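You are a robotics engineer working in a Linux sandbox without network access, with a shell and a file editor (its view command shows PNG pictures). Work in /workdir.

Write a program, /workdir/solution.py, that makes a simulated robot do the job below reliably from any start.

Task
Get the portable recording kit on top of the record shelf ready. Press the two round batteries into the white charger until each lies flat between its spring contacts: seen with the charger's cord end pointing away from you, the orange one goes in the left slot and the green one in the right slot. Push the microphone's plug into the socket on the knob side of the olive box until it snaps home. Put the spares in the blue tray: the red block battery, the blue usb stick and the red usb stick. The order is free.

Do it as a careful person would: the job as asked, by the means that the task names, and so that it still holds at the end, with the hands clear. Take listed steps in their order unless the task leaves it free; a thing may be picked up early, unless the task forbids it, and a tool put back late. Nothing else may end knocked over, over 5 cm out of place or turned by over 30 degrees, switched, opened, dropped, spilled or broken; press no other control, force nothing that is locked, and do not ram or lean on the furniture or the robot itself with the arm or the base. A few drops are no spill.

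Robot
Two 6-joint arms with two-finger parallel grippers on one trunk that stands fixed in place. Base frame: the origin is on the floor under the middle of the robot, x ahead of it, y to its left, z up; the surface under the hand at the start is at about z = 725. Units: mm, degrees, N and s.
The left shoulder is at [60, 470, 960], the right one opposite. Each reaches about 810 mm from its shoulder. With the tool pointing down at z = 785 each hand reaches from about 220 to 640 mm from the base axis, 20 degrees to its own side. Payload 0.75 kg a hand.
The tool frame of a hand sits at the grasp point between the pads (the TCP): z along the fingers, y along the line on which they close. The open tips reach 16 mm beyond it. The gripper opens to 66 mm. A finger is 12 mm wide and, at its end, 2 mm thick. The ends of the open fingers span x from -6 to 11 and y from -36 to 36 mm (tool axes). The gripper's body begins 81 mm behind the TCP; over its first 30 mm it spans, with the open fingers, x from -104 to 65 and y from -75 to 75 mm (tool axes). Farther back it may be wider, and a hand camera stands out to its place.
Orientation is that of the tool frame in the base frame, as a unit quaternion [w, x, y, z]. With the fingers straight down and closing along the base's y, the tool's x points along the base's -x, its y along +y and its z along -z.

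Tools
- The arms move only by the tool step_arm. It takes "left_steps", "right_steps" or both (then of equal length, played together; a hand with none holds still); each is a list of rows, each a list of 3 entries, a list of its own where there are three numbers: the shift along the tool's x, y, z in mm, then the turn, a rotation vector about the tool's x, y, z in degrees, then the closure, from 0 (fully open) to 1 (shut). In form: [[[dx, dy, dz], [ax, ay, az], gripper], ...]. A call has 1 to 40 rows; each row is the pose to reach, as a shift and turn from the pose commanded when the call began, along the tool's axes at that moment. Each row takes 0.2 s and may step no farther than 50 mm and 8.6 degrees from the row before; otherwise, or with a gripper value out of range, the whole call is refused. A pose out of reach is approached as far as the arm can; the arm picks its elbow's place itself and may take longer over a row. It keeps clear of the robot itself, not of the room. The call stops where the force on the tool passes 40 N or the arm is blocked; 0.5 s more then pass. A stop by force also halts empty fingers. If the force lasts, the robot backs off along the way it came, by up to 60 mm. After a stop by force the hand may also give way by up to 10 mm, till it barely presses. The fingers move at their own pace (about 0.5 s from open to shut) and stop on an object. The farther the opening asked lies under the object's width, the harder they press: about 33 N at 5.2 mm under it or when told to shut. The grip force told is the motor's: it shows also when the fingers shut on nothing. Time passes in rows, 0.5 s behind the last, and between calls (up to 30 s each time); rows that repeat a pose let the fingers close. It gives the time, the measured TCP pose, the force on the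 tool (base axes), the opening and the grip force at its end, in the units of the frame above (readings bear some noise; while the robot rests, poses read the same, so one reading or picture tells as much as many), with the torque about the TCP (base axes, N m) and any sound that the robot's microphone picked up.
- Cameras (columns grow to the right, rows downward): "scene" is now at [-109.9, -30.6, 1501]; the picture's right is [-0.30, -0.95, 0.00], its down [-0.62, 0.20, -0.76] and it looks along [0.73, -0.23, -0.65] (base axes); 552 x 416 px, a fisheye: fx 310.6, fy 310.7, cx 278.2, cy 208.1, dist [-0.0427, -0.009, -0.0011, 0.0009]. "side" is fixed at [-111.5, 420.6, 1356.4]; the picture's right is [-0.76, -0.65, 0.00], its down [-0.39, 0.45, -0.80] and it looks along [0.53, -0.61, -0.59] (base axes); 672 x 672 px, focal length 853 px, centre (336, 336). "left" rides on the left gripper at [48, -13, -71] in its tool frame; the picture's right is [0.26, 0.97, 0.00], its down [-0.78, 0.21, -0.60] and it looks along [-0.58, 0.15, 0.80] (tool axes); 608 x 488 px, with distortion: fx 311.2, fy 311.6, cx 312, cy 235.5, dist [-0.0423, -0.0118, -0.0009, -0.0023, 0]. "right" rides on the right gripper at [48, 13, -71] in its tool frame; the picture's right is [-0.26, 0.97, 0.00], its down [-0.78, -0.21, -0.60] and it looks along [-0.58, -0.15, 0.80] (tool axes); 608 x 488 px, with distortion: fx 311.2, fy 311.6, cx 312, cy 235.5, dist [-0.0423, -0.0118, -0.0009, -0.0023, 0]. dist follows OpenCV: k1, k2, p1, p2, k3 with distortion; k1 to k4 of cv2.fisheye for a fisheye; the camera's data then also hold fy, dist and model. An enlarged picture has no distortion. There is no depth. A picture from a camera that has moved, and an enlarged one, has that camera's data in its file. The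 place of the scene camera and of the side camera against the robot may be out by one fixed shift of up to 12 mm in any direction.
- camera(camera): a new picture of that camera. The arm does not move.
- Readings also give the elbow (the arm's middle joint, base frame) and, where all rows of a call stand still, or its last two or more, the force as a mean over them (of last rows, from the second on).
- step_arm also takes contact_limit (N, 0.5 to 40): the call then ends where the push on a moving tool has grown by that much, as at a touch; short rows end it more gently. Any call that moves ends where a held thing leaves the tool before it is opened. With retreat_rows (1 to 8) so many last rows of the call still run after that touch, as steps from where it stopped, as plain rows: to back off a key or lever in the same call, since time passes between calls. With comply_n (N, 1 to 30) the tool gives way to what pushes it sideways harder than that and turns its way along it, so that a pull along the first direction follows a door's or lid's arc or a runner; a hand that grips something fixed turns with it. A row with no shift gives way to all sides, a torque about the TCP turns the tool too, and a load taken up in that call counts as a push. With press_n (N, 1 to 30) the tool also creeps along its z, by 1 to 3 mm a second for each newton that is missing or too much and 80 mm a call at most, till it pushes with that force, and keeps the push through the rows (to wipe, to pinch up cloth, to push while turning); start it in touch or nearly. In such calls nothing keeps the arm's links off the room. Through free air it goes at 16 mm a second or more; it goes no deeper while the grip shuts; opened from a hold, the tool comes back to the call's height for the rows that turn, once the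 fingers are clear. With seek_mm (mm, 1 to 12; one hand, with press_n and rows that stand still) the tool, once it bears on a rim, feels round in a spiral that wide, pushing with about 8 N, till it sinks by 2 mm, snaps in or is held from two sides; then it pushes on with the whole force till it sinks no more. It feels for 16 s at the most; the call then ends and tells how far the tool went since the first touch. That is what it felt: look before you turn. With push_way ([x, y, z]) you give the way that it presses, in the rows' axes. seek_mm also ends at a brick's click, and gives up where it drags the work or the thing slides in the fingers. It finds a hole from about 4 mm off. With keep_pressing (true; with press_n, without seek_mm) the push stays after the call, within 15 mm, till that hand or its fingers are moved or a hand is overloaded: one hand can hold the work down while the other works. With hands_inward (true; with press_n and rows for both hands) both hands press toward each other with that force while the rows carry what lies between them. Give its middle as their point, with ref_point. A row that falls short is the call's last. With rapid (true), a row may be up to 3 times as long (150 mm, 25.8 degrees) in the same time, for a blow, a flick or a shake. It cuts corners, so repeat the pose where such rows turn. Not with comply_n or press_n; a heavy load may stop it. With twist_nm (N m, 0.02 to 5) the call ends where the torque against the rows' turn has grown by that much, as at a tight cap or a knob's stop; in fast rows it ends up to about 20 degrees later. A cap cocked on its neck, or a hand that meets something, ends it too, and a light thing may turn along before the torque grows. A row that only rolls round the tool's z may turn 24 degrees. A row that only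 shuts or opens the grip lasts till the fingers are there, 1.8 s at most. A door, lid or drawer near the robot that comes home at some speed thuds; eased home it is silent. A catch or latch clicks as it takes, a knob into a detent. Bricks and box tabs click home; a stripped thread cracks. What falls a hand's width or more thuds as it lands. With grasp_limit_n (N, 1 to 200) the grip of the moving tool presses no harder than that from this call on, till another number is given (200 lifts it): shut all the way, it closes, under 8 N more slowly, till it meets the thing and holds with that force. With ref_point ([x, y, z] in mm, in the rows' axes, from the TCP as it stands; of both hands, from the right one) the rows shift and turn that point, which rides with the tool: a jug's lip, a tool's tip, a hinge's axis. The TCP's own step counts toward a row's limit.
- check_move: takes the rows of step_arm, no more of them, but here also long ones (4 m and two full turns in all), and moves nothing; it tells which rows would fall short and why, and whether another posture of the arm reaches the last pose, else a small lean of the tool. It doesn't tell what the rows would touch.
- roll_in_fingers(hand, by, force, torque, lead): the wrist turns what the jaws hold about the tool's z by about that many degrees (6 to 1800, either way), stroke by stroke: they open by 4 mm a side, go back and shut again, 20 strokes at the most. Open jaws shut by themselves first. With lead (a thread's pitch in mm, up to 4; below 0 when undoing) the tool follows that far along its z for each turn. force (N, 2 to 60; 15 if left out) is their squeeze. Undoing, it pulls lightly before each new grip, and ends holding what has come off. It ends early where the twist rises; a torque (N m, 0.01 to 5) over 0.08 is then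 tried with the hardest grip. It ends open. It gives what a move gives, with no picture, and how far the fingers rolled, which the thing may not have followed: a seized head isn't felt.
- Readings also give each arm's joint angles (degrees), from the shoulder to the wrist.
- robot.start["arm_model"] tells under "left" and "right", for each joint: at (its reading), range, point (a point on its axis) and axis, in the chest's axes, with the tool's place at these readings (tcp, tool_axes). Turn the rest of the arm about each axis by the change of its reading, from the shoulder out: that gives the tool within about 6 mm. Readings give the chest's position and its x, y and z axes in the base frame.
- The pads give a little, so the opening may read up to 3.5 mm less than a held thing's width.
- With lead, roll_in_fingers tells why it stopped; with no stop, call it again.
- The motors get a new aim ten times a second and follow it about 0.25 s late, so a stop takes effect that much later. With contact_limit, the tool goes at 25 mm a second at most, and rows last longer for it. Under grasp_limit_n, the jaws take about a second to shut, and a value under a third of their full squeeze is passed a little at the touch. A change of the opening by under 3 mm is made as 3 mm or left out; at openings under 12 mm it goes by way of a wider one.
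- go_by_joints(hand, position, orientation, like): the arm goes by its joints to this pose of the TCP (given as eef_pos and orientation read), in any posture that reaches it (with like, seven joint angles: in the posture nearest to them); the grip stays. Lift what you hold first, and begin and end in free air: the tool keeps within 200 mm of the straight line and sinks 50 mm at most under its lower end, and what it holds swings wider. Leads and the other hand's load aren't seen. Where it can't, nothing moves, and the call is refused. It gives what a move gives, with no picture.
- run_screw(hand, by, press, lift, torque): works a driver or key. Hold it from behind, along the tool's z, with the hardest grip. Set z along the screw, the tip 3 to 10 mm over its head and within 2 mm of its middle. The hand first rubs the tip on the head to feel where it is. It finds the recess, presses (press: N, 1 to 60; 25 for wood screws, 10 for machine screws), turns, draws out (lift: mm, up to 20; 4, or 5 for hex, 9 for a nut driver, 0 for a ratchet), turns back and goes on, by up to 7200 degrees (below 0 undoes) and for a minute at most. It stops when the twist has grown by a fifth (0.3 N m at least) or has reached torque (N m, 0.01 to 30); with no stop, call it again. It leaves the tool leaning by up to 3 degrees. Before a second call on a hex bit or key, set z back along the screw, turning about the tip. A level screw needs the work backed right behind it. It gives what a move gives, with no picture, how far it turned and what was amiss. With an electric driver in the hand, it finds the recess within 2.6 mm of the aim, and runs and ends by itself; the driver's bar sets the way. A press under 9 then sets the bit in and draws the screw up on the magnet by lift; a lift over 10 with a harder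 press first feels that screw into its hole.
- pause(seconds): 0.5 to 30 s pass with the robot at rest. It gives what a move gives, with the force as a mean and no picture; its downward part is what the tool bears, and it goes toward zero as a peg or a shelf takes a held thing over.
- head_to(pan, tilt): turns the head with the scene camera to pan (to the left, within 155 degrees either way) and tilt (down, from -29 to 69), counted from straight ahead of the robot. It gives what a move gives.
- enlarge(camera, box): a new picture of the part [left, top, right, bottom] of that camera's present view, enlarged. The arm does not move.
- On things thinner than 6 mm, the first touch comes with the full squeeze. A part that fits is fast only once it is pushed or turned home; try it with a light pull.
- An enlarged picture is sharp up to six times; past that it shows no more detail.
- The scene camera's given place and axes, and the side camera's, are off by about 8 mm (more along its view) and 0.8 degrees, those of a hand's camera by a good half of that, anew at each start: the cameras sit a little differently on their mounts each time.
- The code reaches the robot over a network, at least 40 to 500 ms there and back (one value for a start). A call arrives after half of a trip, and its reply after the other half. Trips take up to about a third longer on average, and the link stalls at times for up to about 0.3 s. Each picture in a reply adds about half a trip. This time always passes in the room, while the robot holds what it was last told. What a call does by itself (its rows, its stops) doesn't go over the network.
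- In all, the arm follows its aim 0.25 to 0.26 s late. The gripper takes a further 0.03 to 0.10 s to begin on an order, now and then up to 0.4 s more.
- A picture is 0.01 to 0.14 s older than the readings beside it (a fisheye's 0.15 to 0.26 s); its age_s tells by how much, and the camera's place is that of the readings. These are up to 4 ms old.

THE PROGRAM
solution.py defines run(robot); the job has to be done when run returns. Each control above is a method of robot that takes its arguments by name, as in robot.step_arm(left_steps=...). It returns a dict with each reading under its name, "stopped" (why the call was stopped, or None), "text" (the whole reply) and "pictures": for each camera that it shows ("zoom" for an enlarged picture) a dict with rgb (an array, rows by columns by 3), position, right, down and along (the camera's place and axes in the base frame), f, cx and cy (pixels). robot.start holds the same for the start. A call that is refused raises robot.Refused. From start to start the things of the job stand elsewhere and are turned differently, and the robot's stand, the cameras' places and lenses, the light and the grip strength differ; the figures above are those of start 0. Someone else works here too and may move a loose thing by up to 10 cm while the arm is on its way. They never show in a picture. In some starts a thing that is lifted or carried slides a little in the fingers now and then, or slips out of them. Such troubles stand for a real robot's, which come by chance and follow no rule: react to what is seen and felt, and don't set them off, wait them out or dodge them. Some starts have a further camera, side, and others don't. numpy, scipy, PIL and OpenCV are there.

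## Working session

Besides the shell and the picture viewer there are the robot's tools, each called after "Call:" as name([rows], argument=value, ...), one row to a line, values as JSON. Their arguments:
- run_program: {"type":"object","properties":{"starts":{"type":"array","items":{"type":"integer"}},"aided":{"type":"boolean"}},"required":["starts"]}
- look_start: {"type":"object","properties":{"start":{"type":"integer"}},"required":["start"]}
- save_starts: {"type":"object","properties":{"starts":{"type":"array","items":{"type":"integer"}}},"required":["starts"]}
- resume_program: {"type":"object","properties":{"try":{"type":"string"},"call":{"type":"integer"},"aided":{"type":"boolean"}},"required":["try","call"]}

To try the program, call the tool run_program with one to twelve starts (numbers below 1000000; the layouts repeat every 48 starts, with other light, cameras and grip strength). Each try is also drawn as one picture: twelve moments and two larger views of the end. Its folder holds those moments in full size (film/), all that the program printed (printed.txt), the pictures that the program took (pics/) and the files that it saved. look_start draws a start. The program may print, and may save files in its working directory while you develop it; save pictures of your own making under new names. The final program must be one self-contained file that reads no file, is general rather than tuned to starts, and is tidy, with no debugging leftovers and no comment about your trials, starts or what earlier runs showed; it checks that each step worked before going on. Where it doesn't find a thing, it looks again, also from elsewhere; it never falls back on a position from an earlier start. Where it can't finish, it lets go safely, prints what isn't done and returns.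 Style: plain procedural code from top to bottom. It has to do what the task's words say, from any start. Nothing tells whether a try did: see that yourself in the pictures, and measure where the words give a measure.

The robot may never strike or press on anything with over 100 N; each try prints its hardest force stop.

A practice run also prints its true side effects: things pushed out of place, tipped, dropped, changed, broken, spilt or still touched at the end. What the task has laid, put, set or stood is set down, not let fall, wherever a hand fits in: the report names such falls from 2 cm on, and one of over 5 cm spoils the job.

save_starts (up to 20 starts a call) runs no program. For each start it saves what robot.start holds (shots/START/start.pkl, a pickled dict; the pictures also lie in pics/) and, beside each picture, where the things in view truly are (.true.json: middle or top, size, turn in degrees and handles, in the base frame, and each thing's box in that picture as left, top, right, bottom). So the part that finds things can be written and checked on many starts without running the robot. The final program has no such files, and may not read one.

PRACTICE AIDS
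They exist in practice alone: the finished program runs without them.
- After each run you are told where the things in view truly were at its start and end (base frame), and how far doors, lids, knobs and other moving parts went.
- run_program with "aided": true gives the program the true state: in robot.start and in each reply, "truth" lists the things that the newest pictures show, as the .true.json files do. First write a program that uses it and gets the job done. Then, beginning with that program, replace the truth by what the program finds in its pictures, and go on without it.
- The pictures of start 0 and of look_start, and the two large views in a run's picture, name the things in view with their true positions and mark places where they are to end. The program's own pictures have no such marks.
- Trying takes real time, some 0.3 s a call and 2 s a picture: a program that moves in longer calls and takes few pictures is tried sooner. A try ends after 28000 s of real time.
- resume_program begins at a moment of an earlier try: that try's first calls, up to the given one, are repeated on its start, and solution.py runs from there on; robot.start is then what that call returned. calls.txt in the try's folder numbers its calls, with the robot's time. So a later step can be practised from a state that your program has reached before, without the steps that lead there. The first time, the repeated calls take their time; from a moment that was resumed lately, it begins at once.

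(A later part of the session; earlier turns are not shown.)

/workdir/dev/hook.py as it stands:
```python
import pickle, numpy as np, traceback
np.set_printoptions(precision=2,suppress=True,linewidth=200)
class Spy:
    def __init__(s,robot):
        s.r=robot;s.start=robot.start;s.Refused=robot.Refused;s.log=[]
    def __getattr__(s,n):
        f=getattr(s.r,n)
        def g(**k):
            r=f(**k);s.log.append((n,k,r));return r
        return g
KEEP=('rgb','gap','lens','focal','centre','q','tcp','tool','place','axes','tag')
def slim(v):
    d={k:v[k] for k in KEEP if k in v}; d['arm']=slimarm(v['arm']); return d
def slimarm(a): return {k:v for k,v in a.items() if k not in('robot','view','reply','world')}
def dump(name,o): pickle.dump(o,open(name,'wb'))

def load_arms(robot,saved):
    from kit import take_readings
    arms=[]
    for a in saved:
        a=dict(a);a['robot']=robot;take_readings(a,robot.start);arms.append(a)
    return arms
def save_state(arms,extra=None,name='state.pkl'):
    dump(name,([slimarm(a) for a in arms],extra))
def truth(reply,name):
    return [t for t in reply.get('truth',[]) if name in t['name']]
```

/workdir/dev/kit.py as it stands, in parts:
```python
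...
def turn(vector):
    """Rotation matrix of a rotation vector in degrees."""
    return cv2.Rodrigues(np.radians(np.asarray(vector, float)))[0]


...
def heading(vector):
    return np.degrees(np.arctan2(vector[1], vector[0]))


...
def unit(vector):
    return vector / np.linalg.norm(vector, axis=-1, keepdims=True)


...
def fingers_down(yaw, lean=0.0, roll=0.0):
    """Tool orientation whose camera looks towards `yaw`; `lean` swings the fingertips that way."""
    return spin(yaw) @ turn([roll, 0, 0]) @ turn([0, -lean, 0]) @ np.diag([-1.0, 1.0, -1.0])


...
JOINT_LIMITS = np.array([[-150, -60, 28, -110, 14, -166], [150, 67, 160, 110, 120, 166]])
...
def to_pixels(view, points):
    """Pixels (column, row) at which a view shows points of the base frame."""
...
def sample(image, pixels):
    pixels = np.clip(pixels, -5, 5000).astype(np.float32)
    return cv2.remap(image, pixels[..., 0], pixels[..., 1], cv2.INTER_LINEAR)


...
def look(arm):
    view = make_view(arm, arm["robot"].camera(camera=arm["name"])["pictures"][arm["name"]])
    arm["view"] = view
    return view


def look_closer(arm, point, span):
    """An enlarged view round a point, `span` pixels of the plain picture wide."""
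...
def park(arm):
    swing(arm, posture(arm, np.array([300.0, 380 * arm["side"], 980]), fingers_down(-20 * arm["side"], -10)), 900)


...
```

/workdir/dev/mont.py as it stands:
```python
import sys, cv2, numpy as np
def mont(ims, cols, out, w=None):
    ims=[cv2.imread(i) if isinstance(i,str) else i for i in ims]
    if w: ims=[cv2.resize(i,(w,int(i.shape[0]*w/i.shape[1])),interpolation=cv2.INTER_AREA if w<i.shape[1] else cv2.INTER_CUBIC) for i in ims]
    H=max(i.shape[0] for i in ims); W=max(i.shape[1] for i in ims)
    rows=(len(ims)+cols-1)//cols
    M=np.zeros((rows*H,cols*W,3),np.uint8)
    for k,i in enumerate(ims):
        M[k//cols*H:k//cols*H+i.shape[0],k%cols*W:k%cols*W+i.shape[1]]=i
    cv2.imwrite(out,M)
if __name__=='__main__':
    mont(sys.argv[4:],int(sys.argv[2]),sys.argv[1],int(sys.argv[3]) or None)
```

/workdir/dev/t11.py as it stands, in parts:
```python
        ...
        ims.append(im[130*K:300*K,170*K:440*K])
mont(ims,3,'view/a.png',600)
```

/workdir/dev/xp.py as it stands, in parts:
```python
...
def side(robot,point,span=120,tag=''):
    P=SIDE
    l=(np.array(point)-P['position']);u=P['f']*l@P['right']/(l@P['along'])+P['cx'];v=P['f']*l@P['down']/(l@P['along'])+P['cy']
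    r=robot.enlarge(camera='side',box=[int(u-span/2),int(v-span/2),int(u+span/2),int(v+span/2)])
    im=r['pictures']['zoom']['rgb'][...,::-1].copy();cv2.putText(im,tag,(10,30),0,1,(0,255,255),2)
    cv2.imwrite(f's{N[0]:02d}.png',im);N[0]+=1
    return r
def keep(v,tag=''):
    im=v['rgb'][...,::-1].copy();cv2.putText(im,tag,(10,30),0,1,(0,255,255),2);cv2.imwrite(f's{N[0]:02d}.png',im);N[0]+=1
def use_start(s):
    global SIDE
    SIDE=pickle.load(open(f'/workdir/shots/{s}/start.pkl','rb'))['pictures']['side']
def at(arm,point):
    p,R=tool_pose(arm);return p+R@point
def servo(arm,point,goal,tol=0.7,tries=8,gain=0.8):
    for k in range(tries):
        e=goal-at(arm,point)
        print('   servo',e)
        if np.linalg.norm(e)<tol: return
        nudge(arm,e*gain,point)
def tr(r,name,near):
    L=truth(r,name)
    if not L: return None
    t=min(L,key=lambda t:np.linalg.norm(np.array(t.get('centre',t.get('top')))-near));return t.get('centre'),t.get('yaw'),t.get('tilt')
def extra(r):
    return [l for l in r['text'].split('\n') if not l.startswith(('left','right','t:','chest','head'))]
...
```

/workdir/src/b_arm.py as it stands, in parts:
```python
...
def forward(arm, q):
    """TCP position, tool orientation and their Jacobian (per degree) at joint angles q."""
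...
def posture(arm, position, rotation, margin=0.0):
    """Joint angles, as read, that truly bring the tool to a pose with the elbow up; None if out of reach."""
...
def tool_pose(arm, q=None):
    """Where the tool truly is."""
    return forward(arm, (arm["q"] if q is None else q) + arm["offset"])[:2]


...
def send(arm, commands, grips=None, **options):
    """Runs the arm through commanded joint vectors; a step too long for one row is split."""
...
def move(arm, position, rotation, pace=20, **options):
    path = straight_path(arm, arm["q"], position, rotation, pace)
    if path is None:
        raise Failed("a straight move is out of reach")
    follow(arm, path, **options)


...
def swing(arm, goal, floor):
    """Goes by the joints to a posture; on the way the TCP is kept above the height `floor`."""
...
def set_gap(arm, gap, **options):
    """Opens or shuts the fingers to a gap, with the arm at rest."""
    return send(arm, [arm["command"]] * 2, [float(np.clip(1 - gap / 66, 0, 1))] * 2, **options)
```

Call:
resume_program(try="016_start0", call=109, aided=true)

```text
start 0: the program ran to its end; ended at 220 s after 9 calls; force stops 0; side effects: mic plug is still touched; picture: runs/017_start0/film.png
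truly, at the start (base frame, mm): rechargeable battery middle [361.0, -87.0, 732.0], turned 101.0 degrees; first charger slot top [449.0, -57.0, 743.0], turned 90.0 degrees; rechargeable battery middle [301.0, -62.0, 732.0], turned 154.0 degrees; second charger slot top [411.0, -57.0, 743.0], turned 90.0 degrees; usb stick middle [351.0, 140.0, 729.0], turned 90.0 degrees; blue battery tray middle [451.0, 119.0, 732.0], turned -109.0 degrees; usb stick middle [571.0, 70.0, 729.0], turned 90.0 degrees; block battery middle [293.0, 178.0, 749.0], turned -24.0 degrees; microphone plug middle [358.0, -200.0, 731.0], turned 90.0 degrees; interface input socket middle [457.0, -164.0, 748.0], turned -90.0 degrees; battery charger middle [430.0, -50.0, 739.0], turned 180.0 degrees; interface gain knob middle [449.0, -200.0, 748.0], turned to 135.0 degrees (shut 0.0, open 270.0); interface volume knob middle [449.0, -280.0, 753.0], turned to 135.0 degrees (shut 0.0, open 270.0); olive audio interface middle [520.0, -230.0, 751.0], turned -90.0 degrees; microphone cord middle [419.0, -322.0, 742.0]; charger mains cord middle [542.0, -115.0, 729.0]
truly, at the end (base frame, mm): rechargeable battery middle [361.0, -87.0, 732.0], turned 101.0 degrees; first charger slot top [449.0, -57.0, 743.0], turned 90.0 degrees; rechargeable battery middle [301.0, -62.0, 732.0], turned 154.0 degrees; second charger slot top [411.0, -57.0, 743.0], turned 90.0 degrees; usb stick middle [351.0, 140.0, 729.0], turned 90.0 degrees; blue battery tray middle [451.0, 119.0, 732.0], turned -109.0 degrees; usb stick middle [571.0, 70.0, 729.0], turned 90.0 degrees; block battery middle [293.0, 178.0, 749.0], turned -24.0 degrees; microphone plug middle [420.0, -167.0, 733.0], turned -90.0 degrees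; interface input socket middle [462.0, -160.0, 748.0], turned -92.0 degrees; interface gain knob middle [453.0, -196.0, 748.0], turned to 135.0 degrees (shut 0.0, open 270.0); battery charger middle [430.0, -50.0, 739.0], turned 180.0 degrees; interface volume knob middle [450.0, -276.0, 752.0], turned to 135.0 degrees (shut 0.0, open 270.0); olive audio interface middle [523.0, -229.0, 751.0], turned -92.0 degrees; charger mains cord middle [543.0, -115.0, 729.0]; microphone cord middle [398.0, -329.0, 737.0]
truly, parts that move: interface gain knob turns from 0 (shut) to 270 (open) degrees: 135 at the start, 135 to 135 on the way, 135 at the end; interface volume knob turns from 0 (shut) to 270 (open) degrees: 135 at the start, 135 to 135 on the way, 135 at the end
push [31.29  7.46 -0.71] [-12.7  -9.3   4. ] ([443.0, -158.0, 747.0], -89.0, 89) ([463.0, -160.0, 748.0], -92.0) [] 
back0 [31.1   6.53 -1.06] [2.8 3.6 2.7] ([443.0, -159.0, 746.0], -90.0, 89) ([463.0, -160.0, 748.0], -92.0) [] 
back1 [27.32  2.14 -5.28] [6.9 5.5 0. ] ([439.0, -163.0, 742.0], -90.0, 89) ([462.0, -160.0, 748.0], -92.0) [] 
back2 [20.47  1.44 -9.03] [ 8.6  7.3 -3.6] ([432.0, -164.0, 739.0], -90.0, 89) ([462.0, -160.0, 748.0], -92.0) [] 
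back3 [ 14.13  -1.21 -13.68] [ 9.1  9.1 -6.3] ([426.0, -166.0, 734.0], -90.0, 89) ([462.0, -160.0, 748.0], -92.0) [] 
back4 [  8.08  -1.69 -15.71] [10.6 11.1 -8.4] ([420.0, -167.0, 733.0], -90.0, 88) ([462.0, -160.0, 748.0], -92.0) []
```

```bash
cd /workdir; cat > solution.py <<'E'
import sys
sys.path.insert(0,'/workdir/dev')
import xp
from xp import *
def run(robot):
    use_start(0);P=xp.SIDE
    saved,(h,_,_)=pickle.load(open('/workdir/runs/009_start0/state.pkl','rb'))
    arms=load_arms(robot,saved);left,arm=arms
    al,dn,rt=[np.array(P[k]) for k in('along','down','right')]
    out=[]
    for a,p in((arm,[300,-40,830.]),(left,[300,40,830.])):
        p=np.array(p)
        d=unit(p+[30,-30,70]-P['position']);z=unit(dn-d*(d@dn));x=np.cross(d,z)
        for k,R in enumerate((np.c_[x,d,z],np.c_[-x,-d,z],np.c_[d,-x,z],np.c_[-d,x,z])):
            if a is left and k>1: continue
            q=posture(a,p,R);print(k,q)
            if q is None: continue
            swing(a,q,830)
            for g in ((66,10) if k>1 else (10,)):
                set_gap(a,g)
                r=robot.enlarge(camera='side',box=[100,60,560,520]);out.append((r['pictures']['zoom'],tool_pose(a),a['name'],g))
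        park(a)
    dump('sil.pkl',out)
E
```

```text
(no output)
```

Call:
resume_program(try="009_start0", call=75)

```text
start 0: the program ran to its end; ended at 203 s after 18 calls; force stops 0; side effects: none; picture: runs/018_start0/film.png
truly, at the start (base frame, mm): rechargeable battery middle [361.0, -87.0, 732.0], turned 101.0 degrees; first charger slot top [449.0, -57.0, 743.0], turned 90.0 degrees; rechargeable battery middle [301.0, -62.0, 732.0], turned 154.0 degrees; second charger slot top [411.0, -57.0, 743.0], turned 90.0 degrees; usb stick middle [351.0, 140.0, 729.0], turned 90.0 degrees; blue battery tray middle [451.0, 119.0, 732.0], turned -109.0 degrees; usb stick middle [571.0, 70.0, 729.0], turned 90.0 degrees; block battery middle [293.0, 178.0, 749.0], turned -24.0 degrees; microphone plug middle [358.0, -200.0, 731.0], turned 90.0 degrees; interface input socket middle [457.0, -164.0, 748.0], turned -90.0 degrees; battery charger middle [430.0, -50.0, 739.0], turned 180.0 degrees; interface gain knob middle [449.0, -200.0, 748.0], turned to 135.0 degrees (shut 0.0, open 270.0); interface volume knob middle [449.0, -280.0, 753.0], turned to 135.0 degrees (shut 0.0, open 270.0); olive audio interface middle [520.0, -230.0, 751.0], turned -90.0 degrees; microphone cord middle [419.0, -322.0, 742.0]; charger mains cord middle [542.0, -115.0, 729.0]
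truly, at the end (base frame, mm): rechargeable battery middle [361.0, -87.0, 732.0], turned 101.0 degrees; first charger slot top [449.0, -57.0, 743.0], turned 90.0 degrees; rechargeable battery middle [301.0, -62.0, 732.0], turned 154.0 degrees; second charger slot top [411.0, -57.0, 743.0], turned 90.0 degrees; usb stick middle [351.0, 140.0, 729.0], turned 90.0 degrees; blue battery tray middle [451.0, 119.0, 732.0], turned -109.0 degrees; usb stick middle [571.0, 70.0, 729.0], turned 90.0 degrees; block battery middle [293.0, 178.0, 749.0], turned -24.0 degrees; microphone plug middle [358.0, -200.0, 731.0], turned 90.0 degrees; interface input socket middle [457.0, -164.0, 748.0], turned -90.0 degrees; microphone cord middle [419.0, -322.0, 742.0]; headphones middle [450.0, 410.0, 762.0], turned 90.0 degrees; interface volume knob middle [449.0, -280.0, 753.0], turned to 135.0 degrees (shut 0.0, open 270.0); interface gain knob middle [449.0, -200.0, 748.0], turned to 135.0 degrees (shut 0.0, open 270.0); microphone middle [521.0, -465.0, 744.0], turned 87.0 degrees; olive audio interface middle [520.0, -230.0, 751.0], turned -90.0 degrees
truly, parts that move: interface gain knob turns from 0 (shut) to 270 (open) degrees: 135 at the start, 135 to 135 on the way, 135 at the end; interface volume knob turns from 0 (shut) to 270 (open) degrees: 135 at the start, 135 to 135 on the way, 135 at the end
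0 [ 47.46  35.17  90.92  41.6   56.86 165.83]
1 [ 47.46  35.19  90.88  41.56  56.96 -14.13]
2 [  47.47   35.17   90.91   41.53   56.89 -104.12]
3 [47.45 35.19 90.9  41.63 56.93 75.81]
0 None
1 None
```

```bash
cd /workdir; python3 - <<'E'
import pickle,cv2,sys
sys.path.insert(0,'/workdir/dev')
from kit import *
from mont import mont
ims=[]
for P,(p,R),n,g in pickle.load(open('runs/018_start0/sil.pkl','rb')):
    v=dict(place=np.array(P['position']),axes=np.c_[P['right'],P['down'],P['along']],lens=np.zeros(5),focal=np.array([P['f']]*2),centre=np.array([P['cx'],P['cy']]))
    d=unit(p-v['place']);ax=0 if abs(d@R[:,0])<.5 else 1
    u,w=np.meshgrid(np.arange(-130,130,.5),np.arange(-240,30,.5))
    pts=p+u[...,None]*R[:,ax]+w[...,None]*R[:,2]
    im=sample(P['rgb'][...,::-1].copy(),to_pixels(v,pts));im=np.clip((im/255.)**.5*255,0,255).astype(np.uint8)
    for t in range(-100,101,50): cv2.line(im,(int((t+130)*2),0),(int((t+130)*2),540),(0,255,0) if t==0 else (0,140,0),1)
    for t in range(-200,1,50): cv2.line(im,(0,int((t+240)*2)),(520,int((t+240)*2)),(0,140,0),1)
    cv2.putText(im,f'{n} {"xy"[ax]} {g}',(5,530),0,.7,(0,255,255),2);ims.append(im)
mont(ims,3,'view/a.png')
E
```

```text
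(no output)
```

View /workdir/view/a.png

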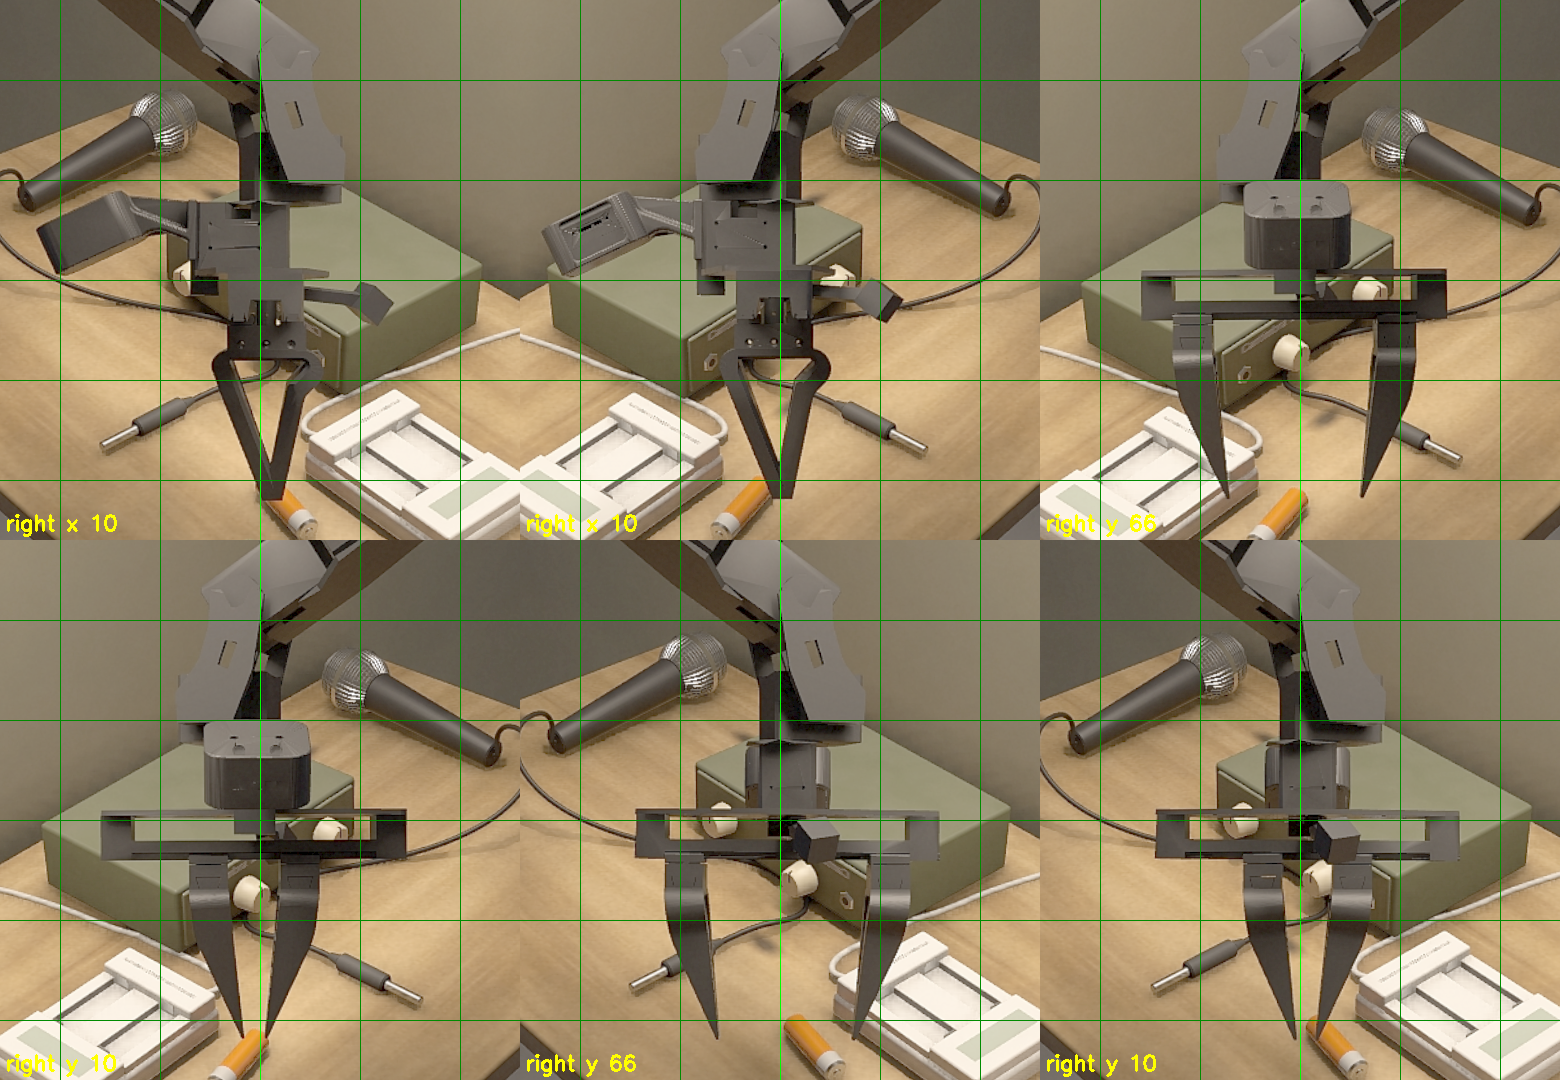

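```bash
cd /workdir; cat > solution.py <<'E'
import sys
sys.path.insert(0,'/workdir/dev')
from xp import *
def run(robot):
    use_start(0)
    saved,(h,_,ex)=pickle.load(open('/workdir/runs/014_start0/state.pkl','rb'))
    arms=load_arms(robot,saved);left,arm=arms
    v=ex[5];T=v['tool'].T@(np.array([433.3,-163,747.6])-v['tcp']);s=np.array([454.6,-164.6,747.5])
    K=set(robot.start)|{"right joints allow a turn about the tool's z of", 'right_mean force', 'left_mean force'}
    def rep(tag,pic=False,a=arm):
        if pic: keep(look_closer(left,s-[10,0,0],200),tag)
        r=a['reply']
        print(tag,at(arm,T)-s,arm['force'],'L',at(left,G),left['force'],tr(r,'microphone plug',s),tr(r,'socket',s)[:2],extra(r),set(r)-K or '')
    R=fingers_down(0,20,35)
    move(arm,s-[18,0,0]-R@T,R)
    G=np.array([10,0,16.]);c=np.array([472,-152,778.]);Rl=fingers_down(-56,58)
    set_gap(left,0)
    swing(left,posture(left,c-Rl@G+[0,0,50],Rl),830);move(left,c-Rl@G+[0,0,10],Rl);servo(left,G,c+[0,0,4],2)
    keep(look(left));keep(look(arm))
    for k in range(5):
        p,_,J=forward(left,left['q']);J=J[:3]+np.radians(np.cross(J[3:].T,Rl@G).T)
        tau=J.T@np.array([0,0,-1.])*57.3/1000
        send(left,[left['command']+tau*np.array([0,1.6,1.6,0,3,0])]*3);rep('press',a=left)
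    keep(look(left));keep(robot.camera(camera='scene')['pictures']['scene']);side(robot,s,300)
    servo(arm,T,s-[10,0,0],1.5);servo(arm,T,s-[3,0,0],.7);rep('front',True)
    save_state(arms,(h,T,s))
E
```

```text
(no output)
```

Call:
resume_program(try="014_start0", call=101, aided=true)

```text
start 0: the program crashed; ended at 205 s after 2 calls; force stops 0; side effects: mic plug is still touched; picture: runs/019_start0/film.png
truly, at the start (base frame, mm): rechargeable battery middle [361.0, -87.0, 732.0], turned 101.0 degrees; first charger slot top [449.0, -57.0, 743.0], turned 90.0 degrees; rechargeable battery middle [301.0, -62.0, 732.0], turned 154.0 degrees; second charger slot top [411.0, -57.0, 743.0], turned 90.0 degrees; usb stick middle [351.0, 140.0, 729.0], turned 90.0 degrees; blue battery tray middle [451.0, 119.0, 732.0], turned -109.0 degrees; usb stick middle [571.0, 70.0, 729.0], turned 90.0 degrees; block battery middle [293.0, 178.0, 749.0], turned -24.0 degrees; microphone plug middle [358.0, -200.0, 731.0], turned 90.0 degrees; interface input socket middle [457.0, -164.0, 748.0], turned -90.0 degrees; battery charger middle [430.0, -50.0, 739.0], turned 180.0 degrees; interface gain knob middle [449.0, -200.0, 748.0], turned to 135.0 degrees (shut 0.0, open 270.0); interface volume knob middle [449.0, -280.0, 753.0], turned to 135.0 degrees (shut 0.0, open 270.0); olive audio interface middle [520.0, -230.0, 751.0], turned -90.0 degrees; microphone cord middle [419.0, -322.0, 742.0]; charger mains cord middle [542.0, -115.0, 729.0]
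truly, at the end (base frame, mm): rechargeable battery middle [361.0, -87.0, 732.0], turned 101.0 degrees; first charger slot top [449.0, -57.0, 743.0], turned 90.0 degrees; rechargeable battery middle [301.0, -62.0, 732.0], turned 154.0 degrees; second charger slot top [411.0, -57.0, 743.0], turned 90.0 degrees; usb stick middle [351.0, 140.0, 729.0], turned 90.0 degrees; blue battery tray middle [451.0, 119.0, 732.0], turned -109.0 degrees; usb stick middle [571.0, 70.0, 729.0], turned 90.0 degrees; block battery middle [293.0, 178.0, 749.0], turned -24.0 degrees; microphone plug middle [390.0, -164.0, 746.0], turned -89.0 degrees; interface input socket middle [457.0, -164.0, 748.0], turned -90.0 degrees; interface gain knob middle [449.0, -200.0, 747.0], turned to 135.0 degrees (shut 0.0, open 270.0); battery charger middle [430.0, -50.0, 739.0], turned 180.0 degrees; interface volume knob middle [449.0, -280.0, 752.0], turned to 135.0 degrees (shut 0.0, open 270.0); olive audio interface middle [520.0, -230.0, 751.0], turned -90.0 degrees; microphone cord middle [386.0, -324.0, 739.0]; charger mains cord middle [542.0, -115.0, 729.0]
truly, parts that move: interface gain knob turns from 0 (shut) to 270 (open) degrees: 135 at the start, 135 to 135 on the way, 135 at the end; interface volume knob turns from 0 (shut) to 270 (open) degrees: 135 at the start, 135 to 135 on the way, 135 at the end
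Traceback (most recent call last):
  File "solution.py", line 18, in run
    swing(left,posture(left,c-Rl@G+[0,0,50],Rl),830);move(left,c-Rl@G+[0,0,10],Rl);servo(left,G,c+[0,0,4],2)
    ~~~~~^^^^^^^^^^^^^^^^^^^^^^^^^^^^^^^^^^^^^^^^^^^
  File "/workdir/dev/kit.py", line 252, in swing
    raise Failed("a pose is out of reach")
kit.Failed: a pose is out of reach
```

```bash
cd /workdir; python3 dev/mont.py view/a.png 3 560 runs/019_start0/s0*.png; tail -1 runs/019_start0/calls.txt
```

```text
103 204.9 s step_arm[ WARN:0@0.010] global loadsave.cpp:275 findDecoder imread_('runs/019_start0/s0*.png'): can't open/read file: check file path/integrity
Traceback (most recent call last):
  File "/workdir/dev/mont.py", line 12, in <module>
    mont(sys.argv[4:],int(sys.argv[2]),sys.argv[1],int(sys.argv[3]) or None)
    ~~~~^^^^^^^^^^^^^^^^^^^^^^^^^^^^^^^^^^^^^^^^^^^^^^^^^^^^^^^^^^^^^^^^^^^^
  File "/workdir/dev/mont.py", line 4, in mont
    if w: ims=[cv2.resize(i,(w,int(i.shape[0]*w/i.shape[1])),interpolation=cv2.INTER_AREA if w<i.shape[1] else cv2.INTER_CUBIC) for i in ims]
                                   ^^^^^^^
AttributeError: 'NoneType' object has no attribute 'shape'
```

View /workdir/view/a.png

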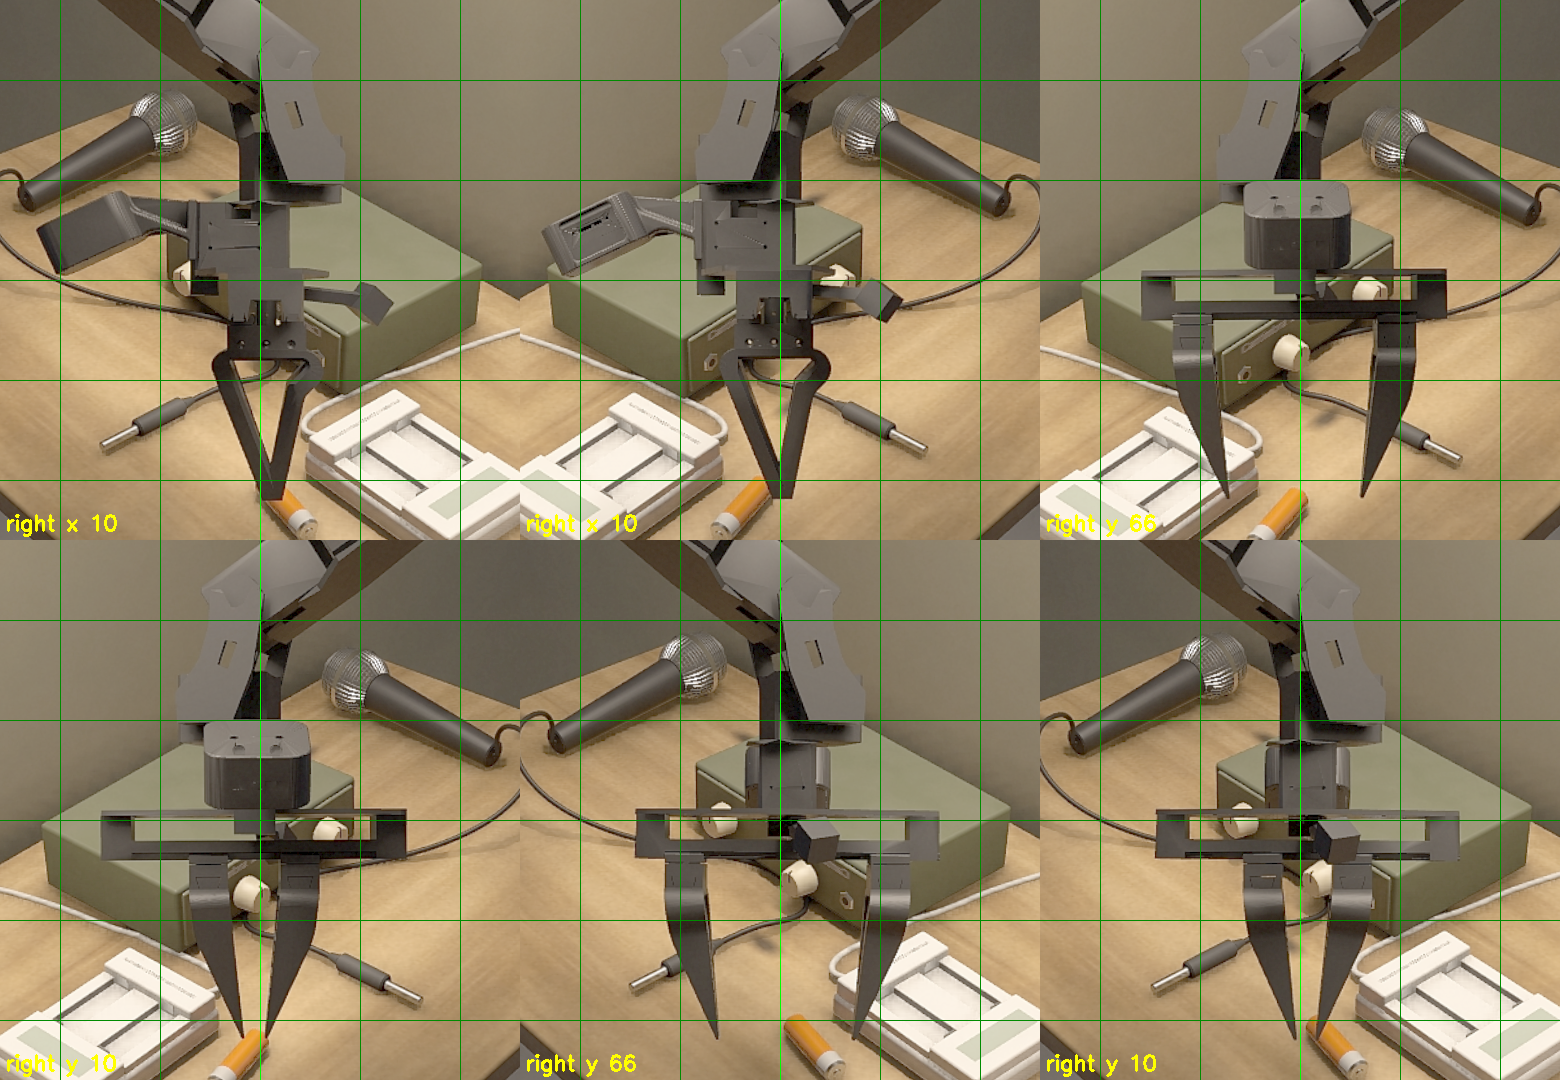

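```bash
cd /workdir; python3 - <<'E'
import pickle,sys
sys.path.insert(0,'/workdir/dev')
import kit
from kit import *
np.set_printoptions(precision=2,suppress=True,linewidth=200)
arms,_=pickle.load(open('runs/009_start0/state.pkl','rb'));left=dict(arms[0]);left['offset']=np.zeros(6)
print(left['points'],left['tcp'])
kit.JOINT_LIMITS[0][4]=-30;kit.JOINT_LIMITS[0][2]=15
G=np.array([10,0,16.])
for sh in((0,50),(0,0),(50,0),(0,-50)):
    c=np.array([468+sh[0],-151+sh[1],778.]);yaw=heading(c-left['points'][0])
    for lean in(30,40,45,50,55,60,65,70):
        R=fingers_down(yaw,lean);q=posture(left,c-R@G,R)
        if q is not None: print(sh,lean,q)
D,arm=pickle.load(open('runs/008_start0/data.pkl','rb'))
X=[];Y=[]
for mode,d,c,q,r in D:
    J=forward(arm,q)[2];tau=np.degrees(J[:3].T@r['right_wrist_force'])/1000+J[3:].T@r['right_moment']
    X.append(c-q);Y.append(tau)
X=np.array(X);Y=np.array(Y)
for j in range(6):
    k=np.polyfit(X[:,j],Y[:,j],1);print(j,k,'Nm/deg; resid',np.std(Y[:,j]-np.polyval(k,X[:,j])),'range',X[:,j].min(),X[:,j].max(),Y[:,j].min(),Y[:,j].max())
E
```

```text
[[  60.1  469.9  911.7]
 [  60.1  469.9  959.8]
 [ 146.3  361.1 1232.3]
 [ 269.4  205.7 1205.8]
 [ 330.9  128.  1192.6]
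 [ 330.   129.1 1087.8]] [329.3 130.1 992.8]
(0, 50) 40 [54.45 60.38 50.44  0.01 29.24 -0.05]
(0, 50) 45 [54.45 58.03 57.75  0.01 19.27 -0.05]
(0, 50) 50 [54.45 56.65 63.48  0.03  9.92 -0.07]
(0, 50) 55 [54.45 56.05 68.02  0.09  0.99 -0.13]
(0, 50) 60 [54.45 56.09 71.54 -0.04 -7.58 -0.  ]
(0, 50) 65 [ 54.45  56.73  74.16  -0.02 -15.83  -0.02]
(0, 50) 70 [ 54.45  57.89  75.91  -0.01 -23.75  -0.03]
(0, 0) 55 [56.69 65.3  48.51  0.02 11.24 -0.06]
(0, 0) 60 [56.69 64.42 53.65  0.09  1.99 -0.13]
(0, 0) 65 [56.69 64.39 57.3  -0.04 -6.63  0.  ]
(0, 0) 70 [ 56.69  65.06  59.72  -0.02 -14.73  -0.02]
0 [0.32 0.26] Nm/deg; resid 0.8560896536128901 range -0.11011663502499403 0.056276221251437164 -1.4868566312909843 1.776474487841391
1 [-2.94 -3.05] Nm/deg; resid 2.400722201772275 range -1.315754224491016 -0.6171706549318117 -3.554857193955468 3.592467683417123
2 [-3.7  -0.74] Nm/deg; resid 3.2950129014504395 range -1.6657565480644365 0.4181666948607159 -4.254949930371282 6.400624111884351
3 [ 0.15 -0.03] Nm/deg; resid 0.20491145356731794 range -0.23928749113260395 0.3735872990341278 -0.41191061348363367 0.31735982385868716
4 [1.9  0.81] Nm/deg; resid 2.3493931807423243 range -0.535229058455954 0.6840144982035383 -2.9396518763432553 4.9285827595357325
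5 [ 0.02 -0.01] Nm/deg; resid 0.031543209804387025 range -0.22164922544210697 0.5783635403135321 -0.10262072358573257 0.07845286040341594
```

```bash
cd /workdir; python3 - <<'E'
import pickle,sys
sys.path.insert(0,'/workdir/dev')
import kit
from kit import *
np.set_printoptions(precision=2,suppress=True,linewidth=200)
print(pickle.load(open('shots/0/start.pkl','rb'))['arm_model']['left']['range'])
arms,_=pickle.load(open('runs/009_start0/state.pkl','rb'));left=dict(arms[0]);left['offset']=np.zeros(6)
kit.JOINT_LIMITS[0][4]=-50;kit.JOINT_LIMITS[0][2]=11;kit.JOINT_LIMITS[1][1]=100
G=np.array([10,0,16.])
for sh in((0,0),(50,0),(0,-50)):
    c=np.array([468+sh[0],-151+sh[1],778.]);yaw=heading(c-left['points'][0])
    for lean in(45,50,55,60,65,70):
        R=fingers_down(yaw,lean);q=posture(left,c-R@G,R)
        if q is not None: print(sh,lean,q)
E
```

```text
[[-175.0, 175.0], [-104.0, 70.0], [0.0, 0.0], [2.0, 178.0], [-175.0, 175.0], [-105.0, 126.0], [-175.0, 175.0]]
(0, 0) 45 [56.69 71.67 29.88  0.01 33.51 -0.05]
(0, 0) 50 [56.69 67.37 41.29  0.01 21.4  -0.05]
(0, 0) 55 [56.69 65.3  48.51  0.02 11.24 -0.06]
(0, 0) 60 [56.69 64.42 53.65  0.09  1.99 -0.13]
(0, 0) 65 [56.69 64.39 57.3  -0.04 -6.63  0.  ]
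(0, 0) 70 [ 56.69  65.06  59.72  -0.02 -14.73  -0.02]
(50, 0) 60 [53.59 73.49 34.66  0.02 11.9  -0.06]
(50, 0) 65 [53.59 72.16 40.75  0.1   2.14 -0.14]
(50, 0) 70 [53.59 72.11 44.45 -0.04 -6.5   0.  ]
(0, -50) 65 [58.7  78.32 27.94  0.03  8.79 -0.07]
(0, -50) 70 [58.7  77.12 33.86 -0.15 -0.93  0.11]
```

```bash
cd /workdir; sed -i 's/fingers_down(-56,58)/fingers_down(-56,53)/; s/c=np.array(\[472,-152,778.\])/c=np.array([467,-150,778.])/; s/^    use_start(0)/    use_start(0);JOINT_LIMITS[0][4]=5;JOINT_LIMITS[1][1]=70/' solution.py; rm view/a.png
```

```text
(no output)
```

Call:
resume_program(try="014_start0", call=101, aided=true)

```text
start 0: the program crashed; ended at 211 s after 5 calls; force stops 1, the hardest at 40 N; side effects: mic plug is still touched; picture: runs/020_start0/film.png
truly, at the start (base frame, mm): rechargeable battery middle [361.0, -87.0, 732.0], turned 101.0 degrees; first charger slot top [449.0, -57.0, 743.0], turned 90.0 degrees; rechargeable battery middle [301.0, -62.0, 732.0], turned 154.0 degrees; second charger slot top [411.0, -57.0, 743.0], turned 90.0 degrees; usb stick middle [351.0, 140.0, 729.0], turned 90.0 degrees; blue battery tray middle [451.0, 119.0, 732.0], turned -109.0 degrees; usb stick middle [571.0, 70.0, 729.0], turned 90.0 degrees; block battery middle [293.0, 178.0, 749.0], turned -24.0 degrees; microphone plug middle [358.0, -200.0, 731.0], turned 90.0 degrees; interface input socket middle [457.0, -164.0, 748.0], turned -90.0 degrees; battery charger middle [430.0, -50.0, 739.0], turned 180.0 degrees; interface gain knob middle [449.0, -200.0, 748.0], turned to 135.0 degrees (shut 0.0, open 270.0); interface volume knob middle [449.0, -280.0, 753.0], turned to 135.0 degrees (shut 0.0, open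 270.0); olive audio interface middle [520.0, -230.0, 751.0], turned -90.0 degrees; microphone cord middle [419.0, -322.0, 742.0]; charger mains cord middle [542.0, -115.0, 729.0]
truly, at the end (base frame, mm): rechargeable battery middle [361.0, -87.0, 732.0], turned 101.0 degrees; first charger slot top [449.0, -57.0, 743.0], turned 90.0 degrees; rechargeable battery middle [301.0, -62.0, 732.0], turned 154.0 degrees; second charger slot top [411.0, -57.0, 743.0], turned 90.0 degrees; usb stick middle [351.0, 140.0, 729.0], turned 90.0 degrees; blue battery tray middle [451.0, 119.0, 732.0], turned -109.0 degrees; usb stick middle [571.0, 70.0, 729.0], turned 90.0 degrees; block battery middle [293.0, 178.0, 749.0], turned -24.0 degrees; microphone plug middle [390.0, -175.0, 742.0], turned -91.0 degrees; interface input socket middle [457.0, -164.0, 748.0], turned -90.0 degrees; interface gain knob middle [449.0, -200.0, 748.0], turned to 135.0 degrees (shut 0.0, open 270.0); charger mains cord middle [542.0, -115.0, 729.0]; olive audio interface middle [520.0, -230.0, 751.0], turned -90.0 degrees; battery charger middle [430.0, -50.0, 739.0], turned 180.0 degrees; interface volume knob middle [449.0, -280.0, 752.0], turned to 135.0 degrees (shut 0.0, open 270.0); microphone cord middle [388.0, -328.0, 738.0]
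truly, parts that move: interface gain knob turns from 0 (shut) to 270 (open) degrees: 135 at the start, 135 to 135 on the way, 135 at the end; interface volume knob turns from 0 (shut) to 270 (open) degrees: 135 at the start, 135 to 135 on the way, 135 at the end
   servo [ -5.9    8.83 -40.6 ]
Traceback (most recent call last):
  File "solution.py", line 18, in run
    swing(left,posture(left,c-Rl@G+[0,0,50],Rl),830);move(left,c-Rl@G+[0,0,10],Rl);servo(left,G,c+[0,0,4],2)
                                                                                   ~~~~~^^^^^^^^^^^^^^^^^^^^
  File "/workdir/dev/xp.py", line 24, in servo
    nudge(arm,e*gain,point)
    ~~~~~^^^^^^^^^^^^^^^^^^
  File "/workdir/dev/kit.py", line 210, in nudge
    raise Failed("the arm was stopped: " + str(reply["stopped"]))
kit.Failed: the arm was stopped: stopped in row 3 (left hand): the force on the tool passed its limit at 40 N (the readings are from after the stop) (hand on the other arm); the commanded pose is now the measured one
```

```bash
cd /workdir; ls runs/020_start0/film; python3 dev/mont.py view/a.png 2 700 $(ls runs/020_start0/film/* | tail -2)
```

```text
00_201s.png
01_201s.png
02_201s.png
03_201s.png
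04_201s.png
05_201s.png
06_211s.png
07_211s.png
08_211s.png
09_211s.png
10_211s.png
11_211s.png
```

View /workdir/view/a.png

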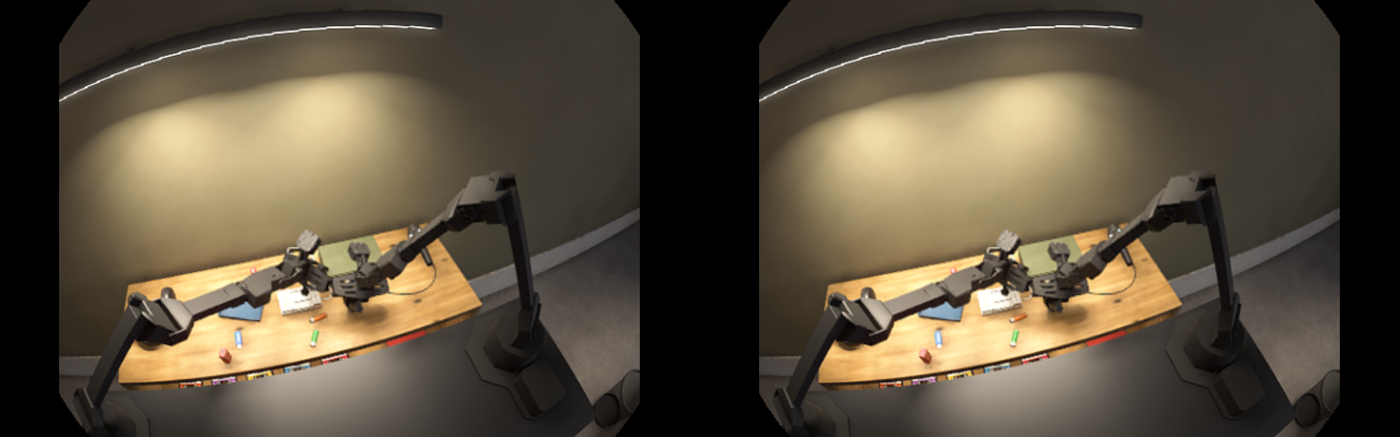

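```bash
cd /workdir; cat > dev/t12.py <<'E'
import pickle,sys
sys.path.insert(0,'/workdir/dev')
import kit
from kit import *
from scipy.spatial import cKDTree
np.set_printoptions(precision=1,suppress=True,linewidth=200)
def box(lo,hi,step=8):
    g=[np.linspace(a,b,max(2,int((b-a)/step)+2)) for a,b in zip(lo,hi)]
    return np.stack(np.meshgrid(*g),-1).reshape(-1,3)
def hand(gap,side):
    P=[box((-22,-77,-100),(35,77,-72)),box((-36,-20,-135),(16,20,-98)),box((-112,-27,-140),(-36,27,-95)),box((22,-side*13-14,-93),(66,-side*13+14,-69)),box((-42,-42,-230),(42,42,-133))]
    for z in np.arange(16,-73,-4):
        s=min(1,(16-z)/62)
        for x in np.linspace(0-23*s,10+21*s,5):
            for y in (gap/2,gap/2+2+25*s):
                P.append([[x,y,z],[x,-y,z]])
    return np.concatenate(P)
if __name__=='__main__':
    arms,(h,_,ex)=pickle.load(open('runs/014_start0/state.pkl','rb'));left,right=arms
    kit.JOINT_LIMITS[0][4]=-50;kit.JOINT_LIMITS[1][1]=70
    s=np.array([455,-164,748.])
    for lroll in (0,45,90,-45,-90):
      for rl,rr in((20,0),(20,35),(20,50),(0,40),(45,0),(45,35),(60,0),(60,30)):
        Rl=fingers_down(-56,53)@turn([0,0,lroll]);H=hand(0,1)@Rl.T;H+=np.array([467,-150,778])-Rl@[5,0,16]+[0,0,3]
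        R=fingers_down(0,rl,rr);d=1e9
        for x in(-60,-40,-23):
            Hr=hand(11,-1)@R.T+s+[x,0,0]-R@[3,0,11]
            d=min(d,cKDTree(H).query(Hr)[0].min())
        print(lroll,rl,rr,round(d),'lowL',H[H[:,1]>-120,2].min().round(),'lowR',Hr[:,2].min().round(),posture(right,s+[x,0,0]-R@[3,0,11],R))
E
python3 dev/t12.py
```

```text
0 20 0 0 lowL 783.0 lowR 741.0 [ 45.2  36.  101.2 -27.9  31.   71.7]
0 20 35 2 lowL 783.0 lowR 738.0 None
0 20 50 18 lowL 783.0 lowR 732.0 None
0 0 40 12 lowL 783.0 lowR 739.0 [ 24.3  39.3 105.3  68.1  38.3 -28.1]
0 45 0 1 lowL 783.0 lowR 740.0 [ 53.5  37.7 113.  -91.7  34.  139.8]
0 45 35 1 lowL 783.0 lowR 733.0 [ 44.1  37.6 126.6  18.3 -39.8  42.7]
0 60 0 1 lowL 783.0 lowR 733.0 [  57.9   43.5  115.3 -108.6   49.9  160.5]
0 60 30 1 lowL 783.0 lowR 721.0 None
45 20 0 0 lowL 774.0 lowR 741.0 [ 45.2  36.  101.2 -27.9  31.   71.7]
45 20 35 14 lowL 774.0 lowR 738.0 None
45 20 50 30 lowL 774.0 lowR 732.0 None
45 0 40 18 lowL 774.0 lowR 739.0 [ 24.3  39.3 105.3  68.1  38.3 -28.1]
45 45 0 1 lowL 774.0 lowR 740.0 [ 53.5  37.7 113.  -91.7  34.  139.8]
45 45 35 15 lowL 774.0 lowR 733.0 [ 44.1  37.6 126.6  18.3 -39.8  42.7]
45 60 0 0 lowL 774.0 lowR 733.0 [  57.9   43.5  115.3 -108.6   49.9  160.5]
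45 60 30 1 lowL 774.0 lowR 721.0 None
90 20 0 0 lowL 772.0 lowR 741.0 [ 45.2  36.  101.2 -27.9  31.   71.7]
90 20 35 3 lowL 772.0 lowR 738.0 None
90 20 50 22 lowL 772.0 lowR 732.0 None
90 0 40 19 lowL 772.0 lowR 739.0 [ 24.3  39.3 105.3  68.1  38.3 -28.1]
90 45 0 1 lowL 772.0 lowR 740.0 [ 53.5  37.7 113.  -91.7  34.  139.8]
90 45 35 1 lowL 772.0 lowR 733.0 [ 44.1  37.6 126.6  18.3 -39.8  42.7]
90 60 0 1 lowL 772.0 lowR 733.0 [  57.9   43.5  115.3 -108.6   49.9  160.5]
90 60 30 1 lowL 772.0 lowR 721.0 None
-45 20 0 0 lowL 774.0 lowR 741.0 [ 45.2  36.  101.2 -27.9  31.   71.7]
-45 20 35 2 lowL 774.0 lowR 738.0 None
-45 20 50 19 lowL 774.0 lowR 732.0 None
-45 0 40 8 lowL 774.0 lowR 739.0 [ 24.3  39.3 105.3  68.1  38.3 -28.1]
-45 45 0 1 lowL 774.0 lowR 740.0 [ 53.5  37.7 113.  -91.7  34.  139.8]
-45 45 35 2 lowL 774.0 lowR 733.0 [ 44.1  37.6 126.6  18.3 -39.8  42.7]
-45 60 0 1 lowL 774.0 lowR 733.0 [  57.9   43.5  115.3 -108.6   49.9  160.5]
-45 60 30 10 lowL 774.0 lowR 721.0 None
-90 20 0 0 lowL 772.0 lowR 741.0 [ 45.2  36.  101.2 -27.9  31.   71.7]
-90 20 35 3 lowL 772.0 lowR 738.0 None
-90 20 50 28 lowL 772.0 lowR 732.0 None
-90 0 40 19 lowL 772.0 lowR 739.0 [ 24.3  39.3 105.3  68.1  38.3 -28.1]
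-90 45 0 1 lowL 772.0 lowR 740.0 [ 53.5  37.7 113.  -91.7  34.  139.8]
-90 45 35 4 lowL 772.0 lowR 733.0 [ 44.1  37.6 126.6  18.3 -39.8  42.7]
-90 60 0 8 lowL 772.0 lowR 733.0 [  57.9   43.5  115.3 -108.6   49.9  160.5]
-90 60 30 6 lowL 772.0 lowR 721.0 None
```

```bash
cd /workdir; cat > solution.py <<'E'
import sys
sys.path.insert(0,'/workdir/dev')
from xp import *
def run(robot):
    use_start(0);JOINT_LIMITS[0][4]=5;JOINT_LIMITS[1][1]=70
    saved,(h,_,_)=pickle.load(open('/workdir/runs/009_start0/state.pkl','rb'))
    arms=load_arms(robot,saved);left,arm=arms
    G=np.array([4,0,11.]);b=np.array([365,-199,731.]);R=fingers_down(180,0)
    swing(arm,posture(arm,b-R@G+[0,0,60],R),820);set_gap(arm,34)
    move(arm,b-R@G+[0,0,8],R);servo(arm,G,b+[0,0,5],1.5);servo(arm,G,b+[0,0,.5],1)
    set_gap(arm,0);set_gap(arm,0);p,R0=tool_pose(arm);T=R0.T@(np.array([314,0,731])+[0,at(arm,G)[1],0]-p);print(T)
    move(arm,b-R@G+[0,0,50],R)
    s=np.array([454.6,-164.6,747.5]);R=fingers_down(0,0,45)
    swing(arm,posture(arm,s-R@T+[-30,0,35],R),770);move(arm,s-R@T+[-15,0,3],R)
    K=set(robot.start)|{"right joints allow a turn about the tool's z of", 'right_mean force', 'left_mean force'}
    def rep(tag,pic=False,a=arm):
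        if pic: keep(look_closer(arm,s-[10,0,0],200),tag)
        r=a['reply']
        print(tag,at(arm,T)-s,arm['force'],'L',at(left,G),left['force'],tr(r,'microphone plug',s),tr(r,'socket',s),extra(r),set(r)-K or '')
    G=np.array([5,0,16.]);c=np.array([467,-150,778.]);Rl=fingers_down(-56,53)@turn([0,0,75])
    set_gap(left,0)
    swing(left,posture(left,c-Rl@G+[0,0,60],Rl),830);move(left,c-Rl@G+[0,0,12],Rl);servo(left,G,c+[0,0,6],2.5)
    keep(look(left));keep(look(arm))
    for k in range(6):
        p,_,J=forward(left,left['q']);J=J[:3]+np.radians(np.cross(J[3:].T,Rl@G).T)
        tau=J.T@np.array([0,0,-1.])*57.3/1000
        send(left,[left['command']+tau*np.array([0,1.1,1.1,0,2,0])]*3);rep('press',a=left)
    print(left['command'],left['q'])
    keep(look(left));side(robot,s,300)
    servo(arm,T,s-[10,0,0],1.5);servo(arm,T,s-[3,0,0],.7);rep('front',True)
    save_state(arms,(h,T,s))
E
```

```text
(no output)
```

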